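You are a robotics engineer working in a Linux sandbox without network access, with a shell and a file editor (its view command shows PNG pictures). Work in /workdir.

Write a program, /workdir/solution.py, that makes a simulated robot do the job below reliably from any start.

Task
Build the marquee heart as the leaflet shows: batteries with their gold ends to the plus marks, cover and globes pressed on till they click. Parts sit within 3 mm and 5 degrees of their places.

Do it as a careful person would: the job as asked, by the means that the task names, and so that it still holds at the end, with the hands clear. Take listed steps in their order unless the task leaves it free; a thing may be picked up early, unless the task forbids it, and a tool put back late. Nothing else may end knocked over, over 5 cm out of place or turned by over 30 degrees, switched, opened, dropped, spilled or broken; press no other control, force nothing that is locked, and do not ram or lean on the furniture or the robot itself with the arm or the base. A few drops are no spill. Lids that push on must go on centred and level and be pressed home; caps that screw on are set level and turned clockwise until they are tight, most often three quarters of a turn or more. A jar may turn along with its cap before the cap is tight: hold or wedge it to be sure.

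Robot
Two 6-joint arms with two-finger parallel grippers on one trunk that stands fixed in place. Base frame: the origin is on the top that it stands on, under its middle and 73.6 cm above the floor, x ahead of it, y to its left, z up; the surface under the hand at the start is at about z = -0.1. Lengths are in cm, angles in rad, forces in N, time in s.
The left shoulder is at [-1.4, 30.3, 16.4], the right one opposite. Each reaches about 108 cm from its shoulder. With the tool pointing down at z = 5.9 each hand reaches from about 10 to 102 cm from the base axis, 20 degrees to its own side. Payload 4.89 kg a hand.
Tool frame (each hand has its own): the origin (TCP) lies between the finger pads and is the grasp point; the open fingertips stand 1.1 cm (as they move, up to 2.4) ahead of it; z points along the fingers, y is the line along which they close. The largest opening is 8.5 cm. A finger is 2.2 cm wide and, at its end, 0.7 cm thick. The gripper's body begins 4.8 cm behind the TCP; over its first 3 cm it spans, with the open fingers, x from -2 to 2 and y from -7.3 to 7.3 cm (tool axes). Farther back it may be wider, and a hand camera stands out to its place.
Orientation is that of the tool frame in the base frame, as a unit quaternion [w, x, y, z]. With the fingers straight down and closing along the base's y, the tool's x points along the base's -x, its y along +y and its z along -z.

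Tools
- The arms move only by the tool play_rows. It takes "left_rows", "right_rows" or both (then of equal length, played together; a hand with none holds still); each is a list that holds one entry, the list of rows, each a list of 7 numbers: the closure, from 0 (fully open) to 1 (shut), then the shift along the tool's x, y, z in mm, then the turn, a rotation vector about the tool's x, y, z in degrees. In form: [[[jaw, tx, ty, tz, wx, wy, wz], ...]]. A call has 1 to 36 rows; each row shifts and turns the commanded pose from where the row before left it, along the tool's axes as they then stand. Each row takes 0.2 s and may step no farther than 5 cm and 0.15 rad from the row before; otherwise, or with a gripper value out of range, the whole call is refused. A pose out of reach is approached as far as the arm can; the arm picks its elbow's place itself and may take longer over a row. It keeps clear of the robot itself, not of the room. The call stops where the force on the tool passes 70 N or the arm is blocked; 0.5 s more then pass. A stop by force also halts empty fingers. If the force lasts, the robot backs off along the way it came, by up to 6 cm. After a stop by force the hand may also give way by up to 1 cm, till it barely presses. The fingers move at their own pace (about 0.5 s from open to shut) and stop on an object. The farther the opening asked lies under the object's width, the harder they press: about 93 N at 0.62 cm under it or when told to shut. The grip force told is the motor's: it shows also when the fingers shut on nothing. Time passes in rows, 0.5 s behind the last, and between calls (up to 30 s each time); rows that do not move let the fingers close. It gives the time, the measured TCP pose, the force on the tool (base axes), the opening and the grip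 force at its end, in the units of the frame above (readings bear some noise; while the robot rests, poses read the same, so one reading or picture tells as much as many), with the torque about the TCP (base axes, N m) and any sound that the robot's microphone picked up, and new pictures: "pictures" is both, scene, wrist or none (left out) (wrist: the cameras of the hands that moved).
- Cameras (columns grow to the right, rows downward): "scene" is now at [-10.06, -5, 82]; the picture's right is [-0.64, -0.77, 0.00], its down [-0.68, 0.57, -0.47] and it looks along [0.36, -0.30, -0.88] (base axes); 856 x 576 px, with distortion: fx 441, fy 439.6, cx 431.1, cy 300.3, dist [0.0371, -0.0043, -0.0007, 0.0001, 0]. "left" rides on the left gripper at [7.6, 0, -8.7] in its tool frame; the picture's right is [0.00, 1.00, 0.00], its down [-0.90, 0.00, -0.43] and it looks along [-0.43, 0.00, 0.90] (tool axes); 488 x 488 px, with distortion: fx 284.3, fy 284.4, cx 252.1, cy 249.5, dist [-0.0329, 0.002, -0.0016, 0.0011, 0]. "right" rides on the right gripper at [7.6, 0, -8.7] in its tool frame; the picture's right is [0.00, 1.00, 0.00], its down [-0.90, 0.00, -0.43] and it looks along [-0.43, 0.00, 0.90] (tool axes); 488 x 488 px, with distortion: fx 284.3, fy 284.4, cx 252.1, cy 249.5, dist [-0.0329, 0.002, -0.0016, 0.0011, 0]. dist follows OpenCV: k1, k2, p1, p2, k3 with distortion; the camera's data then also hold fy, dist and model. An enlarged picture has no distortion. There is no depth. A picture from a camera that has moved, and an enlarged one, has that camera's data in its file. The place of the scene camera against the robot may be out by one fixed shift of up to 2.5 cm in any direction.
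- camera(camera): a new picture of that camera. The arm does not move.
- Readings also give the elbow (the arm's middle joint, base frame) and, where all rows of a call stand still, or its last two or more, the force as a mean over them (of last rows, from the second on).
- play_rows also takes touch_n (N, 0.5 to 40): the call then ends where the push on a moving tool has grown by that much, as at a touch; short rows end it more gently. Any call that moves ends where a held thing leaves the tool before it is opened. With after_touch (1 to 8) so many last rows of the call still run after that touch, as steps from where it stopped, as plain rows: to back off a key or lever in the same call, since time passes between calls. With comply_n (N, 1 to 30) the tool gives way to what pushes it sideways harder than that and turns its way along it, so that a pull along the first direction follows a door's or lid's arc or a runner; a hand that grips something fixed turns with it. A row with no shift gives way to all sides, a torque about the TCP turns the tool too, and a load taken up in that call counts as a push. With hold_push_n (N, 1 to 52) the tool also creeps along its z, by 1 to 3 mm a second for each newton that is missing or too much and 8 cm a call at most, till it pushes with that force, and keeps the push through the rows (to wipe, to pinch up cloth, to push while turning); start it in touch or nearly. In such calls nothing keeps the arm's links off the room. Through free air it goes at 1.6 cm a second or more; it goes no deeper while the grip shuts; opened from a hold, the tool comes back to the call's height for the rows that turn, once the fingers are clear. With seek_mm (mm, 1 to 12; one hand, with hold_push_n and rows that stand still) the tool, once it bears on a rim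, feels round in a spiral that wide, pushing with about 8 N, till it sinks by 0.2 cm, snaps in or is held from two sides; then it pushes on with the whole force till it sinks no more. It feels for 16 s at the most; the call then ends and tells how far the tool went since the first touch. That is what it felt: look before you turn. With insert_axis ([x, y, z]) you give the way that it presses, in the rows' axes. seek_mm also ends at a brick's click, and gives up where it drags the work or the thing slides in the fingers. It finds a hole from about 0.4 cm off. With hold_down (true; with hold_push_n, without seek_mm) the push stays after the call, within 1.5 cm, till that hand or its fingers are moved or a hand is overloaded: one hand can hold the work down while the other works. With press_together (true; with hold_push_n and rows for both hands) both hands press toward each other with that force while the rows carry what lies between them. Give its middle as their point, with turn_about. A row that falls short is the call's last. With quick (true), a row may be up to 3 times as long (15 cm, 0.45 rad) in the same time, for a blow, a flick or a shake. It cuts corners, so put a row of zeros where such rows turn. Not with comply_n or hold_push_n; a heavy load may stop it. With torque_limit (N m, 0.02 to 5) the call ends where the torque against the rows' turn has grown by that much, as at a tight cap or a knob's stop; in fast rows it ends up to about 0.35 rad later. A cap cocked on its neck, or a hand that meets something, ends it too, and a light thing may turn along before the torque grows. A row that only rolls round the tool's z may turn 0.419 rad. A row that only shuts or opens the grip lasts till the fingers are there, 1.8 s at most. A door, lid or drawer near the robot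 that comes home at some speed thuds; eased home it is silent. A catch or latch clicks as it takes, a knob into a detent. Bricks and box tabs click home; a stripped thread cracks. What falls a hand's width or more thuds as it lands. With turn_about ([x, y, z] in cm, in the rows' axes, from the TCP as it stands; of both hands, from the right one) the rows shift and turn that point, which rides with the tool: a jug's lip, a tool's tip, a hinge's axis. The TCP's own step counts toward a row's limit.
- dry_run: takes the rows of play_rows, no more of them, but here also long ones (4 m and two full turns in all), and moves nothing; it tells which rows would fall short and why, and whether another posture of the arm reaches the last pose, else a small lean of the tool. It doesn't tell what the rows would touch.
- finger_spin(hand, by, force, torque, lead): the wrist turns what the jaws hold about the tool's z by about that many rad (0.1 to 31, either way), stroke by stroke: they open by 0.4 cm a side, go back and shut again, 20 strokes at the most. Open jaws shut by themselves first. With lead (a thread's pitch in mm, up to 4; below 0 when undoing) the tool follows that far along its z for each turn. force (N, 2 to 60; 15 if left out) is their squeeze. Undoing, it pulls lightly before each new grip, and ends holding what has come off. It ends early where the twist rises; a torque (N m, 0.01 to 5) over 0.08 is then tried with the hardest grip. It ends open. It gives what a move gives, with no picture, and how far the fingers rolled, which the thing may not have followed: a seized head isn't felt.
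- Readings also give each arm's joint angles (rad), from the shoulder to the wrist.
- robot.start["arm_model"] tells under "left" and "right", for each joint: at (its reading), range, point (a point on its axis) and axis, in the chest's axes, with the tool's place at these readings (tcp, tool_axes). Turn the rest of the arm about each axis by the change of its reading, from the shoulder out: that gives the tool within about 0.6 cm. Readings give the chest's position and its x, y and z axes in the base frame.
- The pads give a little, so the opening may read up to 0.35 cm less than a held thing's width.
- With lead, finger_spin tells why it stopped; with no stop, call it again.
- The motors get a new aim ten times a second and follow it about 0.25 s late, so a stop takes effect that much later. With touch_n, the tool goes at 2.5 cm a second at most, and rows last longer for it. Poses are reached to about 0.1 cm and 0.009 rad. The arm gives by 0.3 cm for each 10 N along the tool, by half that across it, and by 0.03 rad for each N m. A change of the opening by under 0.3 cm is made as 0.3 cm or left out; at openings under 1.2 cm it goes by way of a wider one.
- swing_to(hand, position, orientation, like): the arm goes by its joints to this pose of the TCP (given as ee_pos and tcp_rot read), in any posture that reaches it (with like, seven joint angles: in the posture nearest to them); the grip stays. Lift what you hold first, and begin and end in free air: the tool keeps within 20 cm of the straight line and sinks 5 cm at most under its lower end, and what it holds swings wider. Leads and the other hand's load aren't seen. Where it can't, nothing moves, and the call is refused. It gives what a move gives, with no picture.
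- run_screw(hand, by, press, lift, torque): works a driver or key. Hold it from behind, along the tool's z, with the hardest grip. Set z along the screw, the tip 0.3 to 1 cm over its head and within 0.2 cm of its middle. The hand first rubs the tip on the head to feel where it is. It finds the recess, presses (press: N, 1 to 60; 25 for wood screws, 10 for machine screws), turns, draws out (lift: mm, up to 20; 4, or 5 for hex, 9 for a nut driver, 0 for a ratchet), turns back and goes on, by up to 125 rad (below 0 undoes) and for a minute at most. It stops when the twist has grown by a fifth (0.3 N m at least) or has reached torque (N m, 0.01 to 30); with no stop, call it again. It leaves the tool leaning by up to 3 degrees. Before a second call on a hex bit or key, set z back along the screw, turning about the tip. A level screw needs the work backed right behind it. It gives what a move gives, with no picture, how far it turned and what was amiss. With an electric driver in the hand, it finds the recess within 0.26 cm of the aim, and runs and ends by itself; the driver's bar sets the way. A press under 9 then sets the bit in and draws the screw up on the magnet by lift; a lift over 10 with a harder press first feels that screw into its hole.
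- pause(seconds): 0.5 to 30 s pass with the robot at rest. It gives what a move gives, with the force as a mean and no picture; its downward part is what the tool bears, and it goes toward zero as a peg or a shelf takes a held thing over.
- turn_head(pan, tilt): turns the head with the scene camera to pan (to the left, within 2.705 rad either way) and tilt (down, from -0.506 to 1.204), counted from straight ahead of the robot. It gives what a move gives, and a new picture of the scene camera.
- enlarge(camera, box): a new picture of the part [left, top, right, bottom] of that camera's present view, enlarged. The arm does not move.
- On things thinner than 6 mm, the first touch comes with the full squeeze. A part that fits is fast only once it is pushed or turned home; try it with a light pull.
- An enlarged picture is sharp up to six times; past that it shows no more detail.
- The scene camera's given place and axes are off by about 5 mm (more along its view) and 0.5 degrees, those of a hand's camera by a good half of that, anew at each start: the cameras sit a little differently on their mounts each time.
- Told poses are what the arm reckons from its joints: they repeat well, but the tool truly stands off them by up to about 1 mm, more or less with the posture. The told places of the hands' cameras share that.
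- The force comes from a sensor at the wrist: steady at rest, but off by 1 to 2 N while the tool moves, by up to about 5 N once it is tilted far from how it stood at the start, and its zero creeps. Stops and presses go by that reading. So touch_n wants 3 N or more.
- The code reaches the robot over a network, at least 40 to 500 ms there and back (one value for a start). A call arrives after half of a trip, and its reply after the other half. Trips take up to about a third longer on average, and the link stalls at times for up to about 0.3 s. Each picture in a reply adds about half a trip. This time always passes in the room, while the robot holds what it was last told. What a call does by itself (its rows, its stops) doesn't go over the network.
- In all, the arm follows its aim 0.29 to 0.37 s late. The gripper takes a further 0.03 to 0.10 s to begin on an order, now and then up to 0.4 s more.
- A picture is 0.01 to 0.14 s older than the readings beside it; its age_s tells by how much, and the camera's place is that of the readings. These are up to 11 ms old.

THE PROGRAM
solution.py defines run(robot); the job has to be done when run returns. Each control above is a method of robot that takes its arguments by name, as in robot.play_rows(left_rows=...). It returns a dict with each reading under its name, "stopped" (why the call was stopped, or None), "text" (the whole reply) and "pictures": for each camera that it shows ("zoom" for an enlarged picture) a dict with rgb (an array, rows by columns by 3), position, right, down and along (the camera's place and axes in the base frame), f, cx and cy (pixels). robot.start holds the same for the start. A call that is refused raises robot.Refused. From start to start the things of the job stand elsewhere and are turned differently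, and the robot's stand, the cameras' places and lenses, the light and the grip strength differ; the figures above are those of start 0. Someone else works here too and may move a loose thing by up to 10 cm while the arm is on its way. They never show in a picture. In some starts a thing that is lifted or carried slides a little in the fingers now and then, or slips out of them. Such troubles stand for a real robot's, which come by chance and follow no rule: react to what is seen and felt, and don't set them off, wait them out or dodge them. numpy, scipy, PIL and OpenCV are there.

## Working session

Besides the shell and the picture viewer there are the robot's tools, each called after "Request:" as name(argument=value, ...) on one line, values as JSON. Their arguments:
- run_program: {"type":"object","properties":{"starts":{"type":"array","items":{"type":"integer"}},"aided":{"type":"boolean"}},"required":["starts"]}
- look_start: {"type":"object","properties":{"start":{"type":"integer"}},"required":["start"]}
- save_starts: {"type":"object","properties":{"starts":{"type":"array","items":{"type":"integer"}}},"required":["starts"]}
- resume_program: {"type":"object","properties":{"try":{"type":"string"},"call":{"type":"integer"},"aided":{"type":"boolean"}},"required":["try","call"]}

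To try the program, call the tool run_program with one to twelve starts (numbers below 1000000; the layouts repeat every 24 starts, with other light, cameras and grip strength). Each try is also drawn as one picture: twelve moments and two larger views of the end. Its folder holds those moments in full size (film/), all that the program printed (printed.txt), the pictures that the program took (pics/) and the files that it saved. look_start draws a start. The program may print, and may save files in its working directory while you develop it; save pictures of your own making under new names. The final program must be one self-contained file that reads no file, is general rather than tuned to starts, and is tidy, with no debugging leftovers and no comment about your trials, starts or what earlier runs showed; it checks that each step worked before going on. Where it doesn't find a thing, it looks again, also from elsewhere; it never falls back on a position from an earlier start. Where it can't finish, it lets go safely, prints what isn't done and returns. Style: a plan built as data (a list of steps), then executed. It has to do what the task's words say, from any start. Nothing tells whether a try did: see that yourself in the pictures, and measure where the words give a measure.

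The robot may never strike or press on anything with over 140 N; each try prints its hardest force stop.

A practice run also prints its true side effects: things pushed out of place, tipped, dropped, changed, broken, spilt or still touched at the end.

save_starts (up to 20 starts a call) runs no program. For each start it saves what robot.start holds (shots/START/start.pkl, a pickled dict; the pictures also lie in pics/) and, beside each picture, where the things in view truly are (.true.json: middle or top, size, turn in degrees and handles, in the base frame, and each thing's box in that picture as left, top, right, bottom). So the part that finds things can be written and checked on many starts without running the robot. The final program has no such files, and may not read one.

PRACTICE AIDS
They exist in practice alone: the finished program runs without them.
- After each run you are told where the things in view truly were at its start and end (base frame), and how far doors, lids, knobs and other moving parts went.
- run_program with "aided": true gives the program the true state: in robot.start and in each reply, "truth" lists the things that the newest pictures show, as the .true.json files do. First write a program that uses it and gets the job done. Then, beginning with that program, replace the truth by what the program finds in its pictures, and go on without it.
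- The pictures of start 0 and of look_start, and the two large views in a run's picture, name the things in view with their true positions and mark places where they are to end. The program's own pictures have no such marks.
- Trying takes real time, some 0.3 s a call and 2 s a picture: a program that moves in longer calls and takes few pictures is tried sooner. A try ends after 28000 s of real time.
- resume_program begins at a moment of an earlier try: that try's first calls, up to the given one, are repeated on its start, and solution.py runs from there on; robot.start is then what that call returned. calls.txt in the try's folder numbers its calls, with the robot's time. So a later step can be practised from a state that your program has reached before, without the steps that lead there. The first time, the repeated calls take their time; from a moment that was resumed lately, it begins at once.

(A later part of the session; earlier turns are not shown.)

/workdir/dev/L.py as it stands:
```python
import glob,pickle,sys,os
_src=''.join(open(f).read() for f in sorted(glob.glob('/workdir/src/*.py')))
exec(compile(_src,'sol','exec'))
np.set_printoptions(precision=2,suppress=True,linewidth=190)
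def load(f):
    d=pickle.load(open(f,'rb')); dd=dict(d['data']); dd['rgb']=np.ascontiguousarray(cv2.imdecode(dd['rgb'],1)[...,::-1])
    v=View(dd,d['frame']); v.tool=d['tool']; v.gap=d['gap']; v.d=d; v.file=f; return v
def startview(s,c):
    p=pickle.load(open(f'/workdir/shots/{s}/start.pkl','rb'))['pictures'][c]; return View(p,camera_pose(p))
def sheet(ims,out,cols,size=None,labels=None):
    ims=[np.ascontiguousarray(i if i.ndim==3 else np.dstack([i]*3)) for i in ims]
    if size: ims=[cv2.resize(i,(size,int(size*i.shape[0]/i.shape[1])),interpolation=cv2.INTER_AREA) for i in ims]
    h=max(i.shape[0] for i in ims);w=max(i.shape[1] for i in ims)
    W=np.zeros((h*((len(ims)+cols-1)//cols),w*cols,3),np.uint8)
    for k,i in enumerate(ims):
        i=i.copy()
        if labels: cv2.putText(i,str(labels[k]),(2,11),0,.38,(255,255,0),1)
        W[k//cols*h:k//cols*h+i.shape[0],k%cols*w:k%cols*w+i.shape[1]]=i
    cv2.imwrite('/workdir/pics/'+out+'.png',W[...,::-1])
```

Request:
run_program(starts=[0,1,2,3,4,5,7,8,10,13,16,18], aided=true)

```text
start 0: the program ran to its end; ended at 133 s after 82 calls; force stops 0; side effects: none; picture: runs/009_start0/film.png
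truly, at the start (base frame, cm): heart face middle [31.7, -13.7, 2.7], turned -31.0 degrees; battery middle [5.4, -75.6, 0.7], turned 130.0 degrees; battery middle [24.1, -63.4, 1.5], turned 89.0 degrees; battery cover middle [22.4, -73.6, 1.3], turned -17.0 degrees; bulb globe middle [36.2, -73.1, 1.9], turned 6.0 degrees; bulb globe middle [28.4, -62.0, 1.9], turned 22.0 degrees; bulb globe middle [45.4, -54.8, 1.9], turned -32.0 degrees; bulb globe middle [27.7, -81.9, 1.9], turned -94.0 degrees; bulb globe middle [32.3, -69.6, 2.1], turned -92.0 degrees; bulb globe middle [44.5, -87.6, 1.9], turned -180.0 degrees; bulb globe middle [48.6, -81.8, 1.0], turned -50.0 degrees; bulb globe middle [33.2, -92.4, 0.9], turned -142.0 degrees; bulb globe middle [38.3, -62.9, 1.9], turned -153.0 degrees
truly, at the end (base frame, cm): heart face middle [31.7, -13.7, 2.7], turned -31.0 degrees; battery middle [5.4, -75.6, 0.7], turned 130.0 degrees; battery middle [24.1, -63.4, 1.5], turned 89.0 degrees; battery cover middle [22.4, -73.6, 1.3], turned -17.0 degrees; bulb globe middle [28.4, -62.0, 1.9], turned 22.0 degrees; bulb globe middle [32.3, -69.6, 2.1], turned -92.0 degrees; bulb globe middle [38.3, -62.9, 1.9], turned -153.0 degrees; heart shell middle [31.5, -46.8, 3.2], turned -92.0 degrees; project board middle [31.2, -46.8, 1.0], turned -92.0 degrees; blue shorts middle [12.5, 15.9, 3.1], its own corners (two of the hem, then the upper outer ends) [[8.1, 17.5, 0.1], [8.8, 4.7, 0.1], [19.7, 3.9, 0.5], [22.6, 16.8, 0.2]], the middle of its top edge [14.7, 8.1, 0.1], 18% lying open; marquee heart leaflet middle [58.0, -47.9, 13.2], turned -92.0 degrees
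13
cpu 2.013658839

start 1: the program ran to its end; ended at 108 s after 79 calls; force stops 0; side effects: none; picture: runs/009_start1/film.png
truly, at the start (base frame, cm): heart face middle [30.3, -12.3, 1.9], turned -7.0 degrees; battery middle [39.0, -66.3, 0.7], turned 0.0 degrees; battery cover middle [17.0, -75.2, 0.5], turned 61.0 degrees; bulb globe middle [31.2, -72.7, 1.0], turned -37.0 degrees; bulb globe middle [46.3, -39.7, 1.0], turned 169.0 degrees; bulb globe middle [45.5, -66.0, 1.0], turned 8.0 degrees; bulb globe middle [38.8, -91.6, 0.1], turned 170.0 degrees; bulb globe middle [30.3, -67.2, 1.0], turned 53.0 degrees; bulb globe middle [39.1, -80.4, 1.0], turned -172.0 degrees; bulb globe middle [44.7, -72.4, 1.0], turned 155.0 degrees; bulb globe middle [40.8, -86.4, 1.0], turned 161.0 degrees; bulb globe middle [30.8, -60.5, 1.0], turned -163.0 degrees; heart shell middle [32.3, -45.2, 2.4], turned -91.0 degrees; project board middle [32.0, -45.2, 0.1], turned -91.0 degrees; marquee heart leaflet middle [60.0, -45.6, 12.4], turned -91.0 degrees
truly, at the end (base frame, cm): heart face middle [30.3, -12.3, 1.9], turned -7.0 degrees; battery middle [13.9, -81.6, 0.4], turned -172.0 degrees; battery middle [39.0, -66.3, 0.7], turned 0.0 degrees; battery cover middle [17.0, -75.2, 0.5], turned 61.0 degrees; bulb globe middle [46.3, -39.7, 1.0], turned 169.0 degrees; bulb globe middle [30.3, -67.2, 1.0], turned 53.0 degrees; bulb globe middle [30.8, -60.5, 1.0], turned -163.0 degrees; heart shell middle [32.3, -45.2, 2.4], turned -91.0 degrees; project board middle [32.0, -45.2, 0.1], turned -91.0 degrees; blue shorts middle [12.3, 17.2, 2.3], its own corners (two of the hem, then the upper outer ends) [[7.8, 18.7, -0.8], [8.7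, 6.0, -0.8], [19.6, 5.3, -0.3], [22.4, 18.3, -0.6]], the middle of its top edge [14.6, 9.5, -0.8], 19% lying open; marquee heart leaflet middle [60.0, -45.6, 12.4], turned -91.0 degrees
13
cpu 1.899315917

start 2: the program ran to its end; ended at 114 s after 78 calls; force stops 0; side effects: none; picture: runs/009_start2/film.png
truly, at the start (base frame, cm): heart face middle [32.6, -12.4, 2.5], turned -179.0 degrees; battery middle [37.6, -58.7, 1.4], turned -176.0 degrees; battery cover middle [35.3, -66.3, 1.4], turned 72.0 degrees; bulb globe middle [43.7, -80.4, 1.7], turned -102.0 degrees; bulb globe middle [49.0, -57.1, 1.7], turned -155.0 degrees; bulb globe middle [51.6, -65.1, 1.9], turned -84.0 degrees; bulb globe middle [57.4, -73.7, 1.7], turned 164.0 degrees; bulb globe middle [55.2, -54.7, 1.7], turned 168.0 degrees; bulb globe middle [56.2, -79.7, 1.7], turned 179.0 degrees; bulb globe middle [39.1, -81.6, 1.7], turned -140.0 degrees; bulb globe middle [58.6, -69.8, 1.7], turned -86.0 degrees; bulb globe middle [53.2, -88.6, 0.8], turned 11.0 degrees; bulb globe middle [54.8, -45.3, 1.7], turned -143.0 degrees; heart shell middle [40.8, -43.4, 3.0], turned -84.0 degrees; project board middle [40.5, -43.4, 0.8], turned -84.0 degrees; marquee heart leaflet middle [67.6, -40.9, 13.0], turned -86.0 degrees
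truly, at the end (base frame, cm): heart face middle [32.6, -12.4, 2.5], turned -179.0 degrees; battery middle [18.8, -66.8, 0.5], turned -134.0 degrees; battery middle [37.6, -58.7, 1.4], turned -176.0 degrees; battery cover middle [35.3, -66.3, 1.4], turned 72.0 degrees; bulb globe middle [53.2, -88.6, 0.8], turned 11.0 degrees; heart shell middle [40.8, -43.4, 3.0], turned -84.0 degrees; project board middle [40.5, -43.4, 0.8], turned -84.0 degrees; blue shorts middle [13.3, 16.2, 2.9], its own corners (two of the hem, then the upper outer ends) [[8.7, 17.1, -0.1], [11.1, 4.6, -0.1], [22.0, 5.2, 0.4], [23.2, 18.4, 0.0]], the middle of its top edge [16.6, 8.7, -0.1], 19% lying open
13
cpu 1.92512561

start 3: the program ran to its end; ended at 114 s after 84 calls; force stops 0; side effects: none; picture: runs/009_start3/film.png
truly, at the start (base frame, cm): heart face middle [36.8, 45.3, 1.8], turned -8.0 degrees; battery middle [23.3, -28.2, 0.8], turned -142.0 degrees; battery middle [47.5, -8.3, 0.8], turned 91.0 degrees; battery cover middle [16.5, -16.1, 0.2], turned -54.0 degrees; bulb globe middle [34.2, -24.5, 1.1], turned -31.0 degrees; bulb globe middle [36.3, -7.8, 1.4], turned -89.0 degrees; bulb globe middle [32.3, -12.2, 1.1], turned 39.0 degrees; bulb globe middle [34.3, -29.1, 1.1], turned -28.0 degrees; bulb globe middle [32.3, -6.1, 1.1], turned -10.0 degrees; bulb globe middle [42.1, -33.6, 0.3], turned -40.0 degrees; bulb globe middle [42.7, -16.7, 1.1], turned 24.0 degrees; bulb globe middle [38.9, -26.9, 1.1], turned -94.0 degrees; bulb globe middle [47.3, -21.9, 1.1], turned 4.0 degrees; bulb globe middle [41.6, -6.6, 1.1], turned -26.0 degrees; marquee heart leaflet middle [60.8, 10.1, 12.4], turned -89.0 degrees; heart shell middle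 [34.3, 9.7, 2.5], turned -89.0 degrees
truly, at the end (base frame, cm): heart face middle [36.8, 45.3, 1.8], turned -8.0 degrees; battery middle [23.3, -28.2, 0.8], turned -142.0 degrees; battery middle [47.5, -8.3, 0.8], turned 91.0 degrees; bulb globe middle [34.2, -24.5, 1.1], turned -31.0 degrees; bulb globe middle [34.3, -29.1, 1.1], turned -28.0 degrees; bulb globe middle [42.1, -33.6, 0.3], turned -40.0 degrees; bulb globe middle [38.9, -26.9, 1.1], turned -94.0 degrees; bulb globe middle [41.6, -6.6, 1.1], turned -26.0 degrees; heart shell middle [34.3, 9.7, 2.5], turned -89.0 degrees; project board middle [34.0, 9.7, 0.2], turned -89.0 degrees; blue shorts middle [11.7, 71.2, 2.4], its own corners (two of the hem, then the upper outer ends) [[7.2, 72.5, -0.7], [8.6, 59.8, -0.7], [19.5, 59.6, -0.2], [21.7, 72.7, -0.5]], the middle of its top edge [14.4, 63.6, -0.7], 19% lying open; marquee heart leaflet middle [60.8, 10.1, 12.4], turned -89.0 degrees
13
   [call 79 dry_run] ['right hand would fall short: row 15, 16, 17 (row 15: the arm would meet the other arm; short by 2.6 cm and 0.0 rad; no clear posture reaches the last pose from here; it does with the tool turned by [0.262, 0.0, 0.0] rad about the base axes)']
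   [call 80 dry_run] ['right hand would fall short: row 17 (row 17: the arm would meet the other arm; short by 3.3 cm and 0.0 rad; no clear posture reaches the last pose from here; it does with the tool turned by [0.262, 0.0, 0.0] rad about the base axes)']
   [call 81 dry_run] ['right hand would fall short: row 16, 17 (row 16: the arm would meet the other arm; short by 1.3 cm and 0.0 rad; no clear posture reaches the last pose from here; it does with the tool turned by [0.262, 0.0, 0.0] rad about the base axes)']
cannot face [36.8 45.3  1.8]
cpu 2.568847188

start 4: the program ran to its end; ended at 132 s after 85 calls; force stops 0; side effects: none; picture: runs/009_start4/film.png
truly, at the start (base frame, cm): heart face middle [32.4, -13.1, 2.0], turned -7.0 degrees; battery middle [13.1, -84.3, 0.8], turned 51.0 degrees; battery middle [26.4, -67.9, 0.8], turned -166.0 degrees; battery cover middle [16.4, -76.1, 0.6], turned 41.0 degrees; bulb globe middle [36.4, -93.9, 0.2], turned -22.0 degrees; bulb globe middle [43.8, -46.1, 1.1], turned 78.0 degrees; bulb globe middle [25.2, -61.2, 1.1], turned 111.0 degrees; bulb globe middle [42.6, -83.1, 1.1], turned 47.0 degrees; bulb globe middle [42.2, -66.6, 1.1], turned 82.0 degrees; bulb globe middle [34.9, -91.0, 0.2], turned -84.0 degrees; bulb globe middle [32.5, -85.2, 1.2], turned 2.0 degrees; bulb globe middle [35.2, -71.5, 1.1], turned 56.0 degrees; bulb globe middle [38.2, -63.0, 1.1], turned 4.0 degrees
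truly, at the end (base frame, cm): heart face middle [32.4, -13.1, 2.0], turned -7.0 degrees; battery middle [13.1, -84.3, 0.8], turned 51.0 degrees; battery middle [26.4, -67.9, 0.8], turned -166.0 degrees; battery cover middle [16.4, -76.1, 0.6], turned 41.0 degrees; bulb globe middle [25.2, -61.2, 1.1], turned 111.0 degrees; bulb globe middle [38.2, -63.0, 1.1], turned 4.0 degrees; heart shell middle [30.5, -46.7, 2.5], turned -93.0 degrees; project board middle [30.2, -46.7, 0.3], turned -93.0 degrees; blue shorts middle [12.7, 16.4, 2.4], its own corners (two of the hem, then the upper outer ends) [[8.3, 18.1, -0.6], [8.8, 5.3, -0.6], [19.6, 4.2, -0.2], [22.8, 17.1, -0.5]], the middle of its top edge [14.8, 8.6, -0.6], 19% lying open
13
cpu 2.512760996

start 5: the program ran to its end; ended at 136 s after 78 calls; force stops 0; side effects: none; picture: runs/009_start5/film.png
truly, at the start (base frame, cm): heart face middle [36.3, -10.8, 2.9], turned -106.0 degrees; battery middle [24.5, -65.0, 0.7], turned 14.0 degrees; battery middle [44.8, -63.4, 1.6], turned 2.0 degrees; battery cover middle [26.7, -52.6, 1.3], turned 20.0 degrees; bulb globe middle [56.2, -69.0, 1.9], turned -87.0 degrees; bulb globe middle [48.4, -59.1, 1.9], turned 100.0 degrees; bulb globe middle [57.4, -57.3, 1.9], turned -179.0 degrees; bulb globe middle [45.4, -70.0, 1.9], turned -171.0 degrees; bulb globe middle [56.2, -42.3, 1.9], turned -173.0 degrees; bulb globe middle [49.7, -69.6, 1.9], turned 125.0 degrees; bulb globe middle [43.6, -77.6, 1.9], turned 54.0 degrees; bulb globe middle [51.6, -85.1, 1.0], turned -95.0 degrees; bulb globe middle [46.6, -81.9, 1.9], turned 169.0 degrees; bulb globe middle [53.0, -26.4, 1.9], turned 8.0 degrees; heart shell middle [42.6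, -42.1, 3.3], turned -84.0 degrees; project board middle [42.3, -42.2, 1.0], turned -84.0 degrees
truly, at the end (base frame, cm): heart face middle [36.3, -10.8, 2.9], turned -106.0 degrees; battery middle [24.5, -65.0, 0.7], turned 14.0 degrees; battery middle [44.8, -63.4, 1.6], turned 2.0 degrees; battery cover middle [26.7, -52.6, 1.3], turned 20.0 degrees; bulb globe middle [48.4, -59.1, 1.9], turned 100.0 degrees; bulb globe middle [56.2, -42.3, 1.9], turned -173.0 degrees; bulb globe middle [53.0, -26.4, 1.9], turned 8.0 degrees; heart shell middle [42.6, -42.1, 3.3], turned -84.0 degrees; project board middle [42.3, -42.2, 1.0], turned -84.0 degrees; blue shorts middle [14.4, 17.1, 3.2], its own corners (two of the hem, then the upper outer ends) [[9.8, 18.0, 0.1], [12.4, 5.5, 0.1], [23.3, 6.2, 0.6], [24.3, 19.5, 0.3]], the middle of its top edge [17.8, 9.7, 0.1], 19% lying open; marquee heart leaflet middle [68.9, -39.2, 13.3], turned -84.0 degrees
13
cpu 2.293817077

start 7: the program ran to its end; ended at 125 s after 82 calls; force stops 0; side effects: none; picture: runs/009_start7/film.png
truly, at the start (base frame, cm): heart face middle [35.1, -16.0, 2.3], turned -102.0 degrees; battery middle [13.9, -59.1, 1.2], turned 167.0 degrees; battery middle [24.7, -66.0, 1.2], turned 58.0 degrees; battery cover middle [7.5, -70.8, 0.0], turned 89.0 degrees; bulb globe middle [37.2, -84.8, 1.5], turned 85.0 degrees; bulb globe middle [40.4, -71.4, 1.5], turned -41.0 degrees; bulb globe middle [34.8, -71.9, 1.5], turned -15.0 degrees; bulb globe middle [42.1, -88.2, 1.5], turned 99.0 degrees; bulb globe middle [26.3, -71.9, 1.5], turned -43.0 degrees; bulb globe middle [20.6, -92.4, 0.7], turned -92.0 degrees; bulb globe middle [26.4, -90.9, 1.5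], turned 86.0 degrees; bulb globe middle [46.4, -84.7, 0.6], turned 89.0 degrees; bulb globe middle [24.4, -84.8, 1.5], turned -57.0 degrees; bulb globe middle [33.9, -64.9, 1.5], turned 98.0 degrees; blue shorts middle [14.4, 13.8, 2.7], its own corners (two of the hem, then the upper outer ends) [[10.1, 15.6, -0.3], [10.1, 2.8, -0.3], [20.9, 1.3, 0.2], [24.6, 14.1, -0.2]], the middle of its top edge [16.2, 5.9, -0.3], 19% lying open
truly, at the end (base frame, cm): heart face middle [35.1, -16.0, 2.3], turned -102.0 degrees; battery middle [13.9, -59.1, 1.2], turned 167.0 degrees; battery middle [24.7, -66.0, 1.2], turned 58.0 degrees; battery cover middle [7.5, -70.8, 0.0], turned 89.0 degrees; bulb globe middle [26.3, -71.9, 1.5], turned -43.0 degrees; bulb globe middle [33.9, -64.9, 1.5], turned 98.0 degrees; heart shell middle [30.0, -49.9, 2.9], turned -95.0 degrees; project board middle [29.7, -49.9, 0.6], turned -95.0 degrees; blue shorts middle [14.4, 13.8, 2.7], its own corners (two of the hem, then the upper outer ends) [[10.1, 15.6, -0.3], [10.1, 2.8, -0.3], [20.9, 1.3, 0.2], [24.6, 14.1, -0.2]], the middle of its top edge [16.2, 5.9, -0.3], 19% lying open; marquee heart leaflet middle [57.2, -53.9, 12.8], turned -96.0 degrees
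13
cpu 2.225000782

start 8: the program ran to its end; ended at 121 s after 77 calls; force stops 0; side effects: none; picture: runs/009_start8/film.png
truly, at the start (base frame, cm): heart face middle [29.8, -9.2, 2.0], turned -114.0 degrees; battery middle [21.0, -74.4, 0.9], turned -69.0 degrees; battery middle [28.1, -60.7, 0.9], turned -91.0 degrees; battery cover middle [29.3, -76.3, 0.7], turned 131.0 degrees; bulb globe middle [53.3, -76.0, 0.6], turned -12.0 degrees; bulb globe middle [48.9, -33.8, 1.2], turned -115.0 degrees; bulb globe middle [48.7, -62.8, 1.2], turned 153.0 degrees; bulb globe middle [38.3, -59.7, 1.2], turned 131.0 degrees; bulb globe middle [36.9, -75.9, 1.2], turned -20.0 degrees; bulb globe middle [45.1, -79.6, 1.2], turned 169.0 degrees; bulb globe middle [40.4, -70.5, 1.2], turned -63.0 degrees; bulb globe middle [44.1, -84.7, 0.4], turned 162.0 degrees; bulb globe middle [31.9, -58.5, 1.2], turned 151.0 degrees
truly, at the end (base frame, cm): heart face middle [29.8, -9.2, 2.0], turned -114.0 degrees; battery middle [21.0, -74.4, 0.9], turned -69.0 degrees; battery middle [28.1, -60.7, 0.9], turned -91.0 degrees; battery cover middle [29.3, -76.3, 0.7], turned 131.0 degrees; bulb globe middle [48.9, -33.8, 1.2], turned -115.0 degrees; bulb globe middle [38.3, -59.7, 1.2], turned 131.0 degrees; bulb globe middle [31.9, -58.5, 1.2], turned 151.0 degrees; heart shell middle [35.2, -41.3, 2.6], turned -91.0 degrees; project board middle [34.9, -41.3, 0.3], turned -91.0 degrees; blue shorts middle [14.4, 20.8, 2.5], its own corners (two of the hem, then the upper outer ends) [[9.9, 22.3, -0.6], [11.0, 9.6, -0.6], [21.9, 9.0, -0.1], [24.5, 22.0, -0.4]], the middle of its top edge [16.8, 13.1, -0.6], 19% lying open
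13
cpu 2.149390483

start 10: the program ran to its end; ended at 147 s after 83 calls; force stops 0; side effects: none; picture: runs/009_start10/film.png
truly, at the start (base frame, cm): heart face middle [32.9, -5.6, 2.6], turned 178.0 degrees; battery middle [10.8, -54.6, 0.7], turned -125.0 degrees; battery middle [47.9, -61.3, 1.6], turned -91.0 degrees; battery cover middle [22.0, -76.9, 1.3], turned 6.0 degrees; bulb globe middle [37.0, -64.9, 1.9], turned 4.0 degrees; bulb globe middle [38.9, -55.8, 1.9], turned 10.0 degrees; bulb globe middle [42.9, -63.7, 2.2], turned -91.0 degrees; bulb globe middle [35.0, -84.0, 1.0], turned -29.0 degrees; bulb globe middle [27.6, -59.7, 1.9], turned 58.0 degrees; bulb globe middle [33.0, -65.8, 1.9], turned -164.0 degrees; bulb globe middle [30.5, -74.8, 1.9], turned 79.0 degrees; bulb globe middle [50.8, -84.1, 1.0], turned 77.0 degrees; bulb globe middle [32.2, -56.4, 1.9], turned -87.0 degrees
truly, at the end (base frame, cm): heart face middle [32.9, -5.6, 2.6], turned 178.0 degrees; battery middle [47.9, -61.3, 1.6], turned -91.0 degrees; battery cover middle [22.0, -76.9, 1.3], turned 6.0 degrees; bulb globe middle [37.0, -64.9, 1.9], turned 4.0 degrees; bulb globe middle [38.9, -55.8, 1.9], turned 10.0 degrees; bulb globe middle [42.9, -63.7, 2.2], turned -91.0 degrees; bulb globe middle [27.6, -59.7, 1.9], turned 58.0 degrees; bulb globe middle [33.0, -65.8, 1.9], turned -164.0 degrees; bulb globe middle [30.5, -74.8, 1.9], turned 79.0 degrees; bulb globe middle [32.2, -56.4, 1.9], turned -87.0 degrees; heart shell middle [34.7, -40.8, 3.3], turned -91.0 degrees; project board middle [34.4, -40.8, 1.0], turned -91.0 degrees; blue shorts middle [14.5, 21.6, 3.1], its own corners (two of the hem, then the upper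 outer ends) [[10.0, 23.1, 0.1], [11.0, 10.3, 0.1], [21.9, 9.7, 0.6], [24.6, 22.7, 0.3]], the middle of its top edge [16.9, 13.8, 0.1], 19% lying open
13
cpu 1.993141846

start 13: the program ran to its end; ended at 140 s after 79 calls; force stops 0; side effects: none; picture: runs/009_start13/film.png
truly, at the start (base frame, cm): heart face middle [26.9, -19.6, 2.5], turned -129.0 degrees; battery middle [15.6, -66.9, 1.5], turned 141.0 degrees; battery middle [27.4, -63.6, 1.5], turned -171.0 degrees; battery cover middle [14.9, -82.1, 1.2], turned -29.0 degrees; bulb globe middle [23.9, -78.1, 1.8], turned -4.0 degrees; bulb globe middle [41.4, -67.2, 1.8], turned 149.0 degrees; bulb globe middle [45.0, -45.1, 1.8], turned -85.0 degrees; bulb globe middle [47.9, -81.8, 0.8], turned 79.0 degrees; bulb globe middle [28.5, -67.7, 1.8], turned 109.0 degrees; bulb globe middle [35.2, -72.9, 1.8], turned -39.0 degrees; bulb globe middle [42.2, -91.2, 1.8], turned -96.0 degrees; bulb globe middle [36.2, -96.2, 0.8], turned 43.0 degrees; bulb globe middle [25.3, -92.2, 0.9], turned -131.0 degrees; bulb globe middle [36.3, -66.2, 1.8], turned 81.0 degrees; blue shorts middle [13.6, 14.6, 3.0], its own corners (two of the hem, then the upper outer ends) [[9.2, 16.3, 0.0], [9.5, 3.5, 0.0], [20.4, 2.3, 0.5], [23.7, 15.1, 0.1]], the middle of its top edge [15.6, 6.7, 0.0], 19% lying open
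truly, at the end (base frame, cm): heart face middle [26.9, -19.6, 2.5], turned -129.0 degrees; battery middle [15.6, -66.9, 1.5], turned 141.0 degrees; battery middle [27.4, -63.6, 1.5], turned -171.0 degrees; bulb globe middle [28.5, -67.7, 1.8], turned 109.0 degrees; bulb globe middle [36.2, -96.2, 0.8], turned 43.0 degrees; heart shell middle [30.6, -48.8, 3.1], turned -94.0 degrees; project board middle [30.3, -48.7, 0.9], turned -94.0 degrees; marquee heart leaflet middle [57.9, -45.6, 13.1], turned -95.0 degrees; blue shorts middle [13.6, 14.6, 3.0], its own corners (two of the hem, then the upper outer ends) [[9.2, 16.3, 0.0], [9.5, 3.5, 0.0], [20.4, 2.3, 0.5], [23.7, 15.1, 0.1]], the middle of its top edge [15.6, 6.7, 0.0], 19% lying open
13
cpu 2.286648747

start 16: the program ran to its end; ended at 136 s after 82 calls; force stops 0; side effects: none; picture: runs/009_start16/film.png
truly, at the start (base frame, cm): heart face middle [36.8, 33.1, 2.7], turned -88.0 degrees; battery middle [23.4, -17.1, 1.4], turned 139.0 degrees; battery middle [51.5, -0.2, 1.4], turned -108.0 degrees; battery cover middle [27.8, -30.0, 1.2], turned 164.0 degrees; bulb globe middle [52.0, -32.7, 1.7], turned 73.0 degrees; bulb globe middle [51.8, -7.1, 1.7], turned 2.0 degrees; bulb globe middle [43.7, -14.0, 1.7], turned -6.0 degrees; bulb globe middle [36.2, -20.9, 1.7], turned 20.0 degrees; bulb globe middle [35.2, -14.5, 1.7], turned 22.0 degrees; bulb globe middle [47.5, -33.4, 2.0], turned -88.0 degrees; bulb globe middle [55.0, -41.8, 0.8], turned 144.0 degrees; bulb globe middle [35.3, -34.3, 1.7], turned -73.0 degrees; bulb globe middle [52.0, -28.0, 1.7], turned 98.0 degrees; bulb globe middle [51.4, -15.2, 1.7], turned -69.0 degrees; marquee heart leaflet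 middle [64.5, 4.6, 13.1], turned -87.0 degrees; heart shell middle [37.6, 4.7, 3.1], turned -88.0 degrees
truly, at the end (base frame, cm): heart face middle [36.8, 33.1, 2.7], turned -88.0 degrees; battery middle [23.4, -17.1, 1.4], turned 139.0 degrees; battery middle [51.5, -0.2, 1.4], turned -108.0 degrees; bulb globe middle [51.8, -7.1, 1.7], turned 2.0 degrees; bulb globe middle [43.7, -14.0, 1.7], turned -6.0 degrees; bulb globe middle [36.2, -20.9, 1.7], turned 20.0 degrees; bulb globe middle [35.2, -14.5, 1.7], turned 22.0 degrees; bulb globe middle [52.0, -28.0, 1.7], turned 98.0 degrees; bulb globe middle [51.4, -15.2, 1.7], turned -69.0 degrees; heart shell middle [37.6, 4.7, 3.1], turned -88.0 degrees; project board middle [37.3, 4.6, 0.9], turned -88.0 degrees; blue shorts middle [14.1, 65.9, 3.0], its own corners (two of the hem, then the upper outer ends) [[9.6, 67.1, 0.0], [11.2, 54.4, 0.0], [22.1, 54.3, 0.4], [24.2, 67.5, 0.1]], the middle of its top edge [16.9, 58.2, -0.1], 19% lying open; marquee heart leaflet middle [64.5, 4.6, 13.1], turned -87.0 degrees
13
cpu 2.079073349

start 18: the program ran to its end; ended at 147 s after 85 calls; force stops 0; side effects: none; picture: runs/009_start18/film.png
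truly, at the start (base frame, cm): heart face middle [44.2, 40.2, 1.6], turned 73.0 degrees; battery middle [0.6, -9.6, -0.2], turned -79.0 degrees; battery middle [28.2, -12.3, 0.6], turned 147.0 degrees; battery cover middle [19.2, -36.4, 0.4], turned 42.0 degrees; bulb globe middle [34.6, -27.0, 0.9], turned 178.0 degrees; bulb globe middle [33.2, -10.7, 0.9], turned 133.0 degrees; bulb globe middle [45.5, -3.5, 0.9], turned 142.0 degrees; bulb globe middle [42.2, -25.6, 0.9], turned 150.0 degrees; bulb globe middle [32.8, -17.0, 0.9], turned -102.0 degrees; bulb globe middle [46.3, -30.5, 0.3], turned 6.0 degrees; bulb globe middle [27.8, -30.5, 0.9], turned 156.0 degrees; bulb globe middle [28.8, -24.7, 0.9], turned 124.0 degrees; bulb globe middle [42.8, -35.3, 0.9], turned -143.0 degrees; bulb globe middle [41.6, -14.2, 0.9], turned -143.0 degrees; marquee heart leaflet middle [58.6, 2.0, 12.3], turned -95.0 degrees; heart shell middle [32.3, 4.5, 2.3], turned -95.0 degrees
truly, at the end (base frame, cm): heart face middle [44.2, 40.2, 1.6], turned 73.0 degrees; battery middle [0.6, -9.6, -0.2], turned -79.0 degrees; battery middle [28.2, -12.3, 0.6], turned 147.0 degrees; battery cover middle [19.2, -36.4, 0.4], turned 42.0 degrees; bulb globe middle [34.6, -27.0, 0.9], turned 178.0 degrees; bulb globe middle [33.2, -10.7, 0.9], turned 133.0 degrees; bulb globe middle [45.5, -3.5, 0.9], turned 142.0 degrees; bulb globe middle [42.2, -25.6, 0.9], turned 150.0 degrees; bulb globe middle [32.8, -17.0, 0.9], turned -102.0 degrees; bulb globe middle [46.3, -30.5, 0.3], turned 6.0 degrees; bulb globe middle [27.8, -30.5, 0.9], turned 156.0 degrees; bulb globe middle [28.8, -24.7, 0.9], turned 124.0 degrees; bulb globe middle [42.8, -35.3, 0.9], turned -143.0 degrees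; bulb globe middle [41.6, -14.2, 0.9], turned -143.0 degrees; blue shorts middle [16.5, 68.1, 2.2], its own corners (two of the hem, then the upper outer ends) [[12.2, 69.9, -0.8], [12.2, 57.1, -0.8], [23.1, 55.7, -0.3], [26.7, 68.4, -0.7]], the middle of its top edge [18.4, 60.2, -0.8], 19% lying open; project board middle [32.0, 4.5, 0.1], turned -95.0 degrees
13
cannot face [44.2 40.2  1.6]
cannot face [44.2 40.2  1.6]
cpu 5.111244369
```

```bash
cd /workdir; cat > dev/s1.py <<'E'
from L import *
D=sorted(glob.glob('runs/009*'))
a=[load(glob.glob(d+'/*leaf.pkl')[0]).rgb[::-1,::-1] for d in D]; b=[load(glob.glob(d+'/*box.pkl')[0]).rgb for d in D]
sheet(a+b,'a',8,200,[d[14:] for d in D]*2)
sheet([load(f).rgb for f in sorted(glob.glob('runs/009_start5/*survey.pkl')+glob.glob('runs/009_start5/*high.pkl'))],'b',3)
E
python3 dev/s1.py
```

```text
(no output)
```

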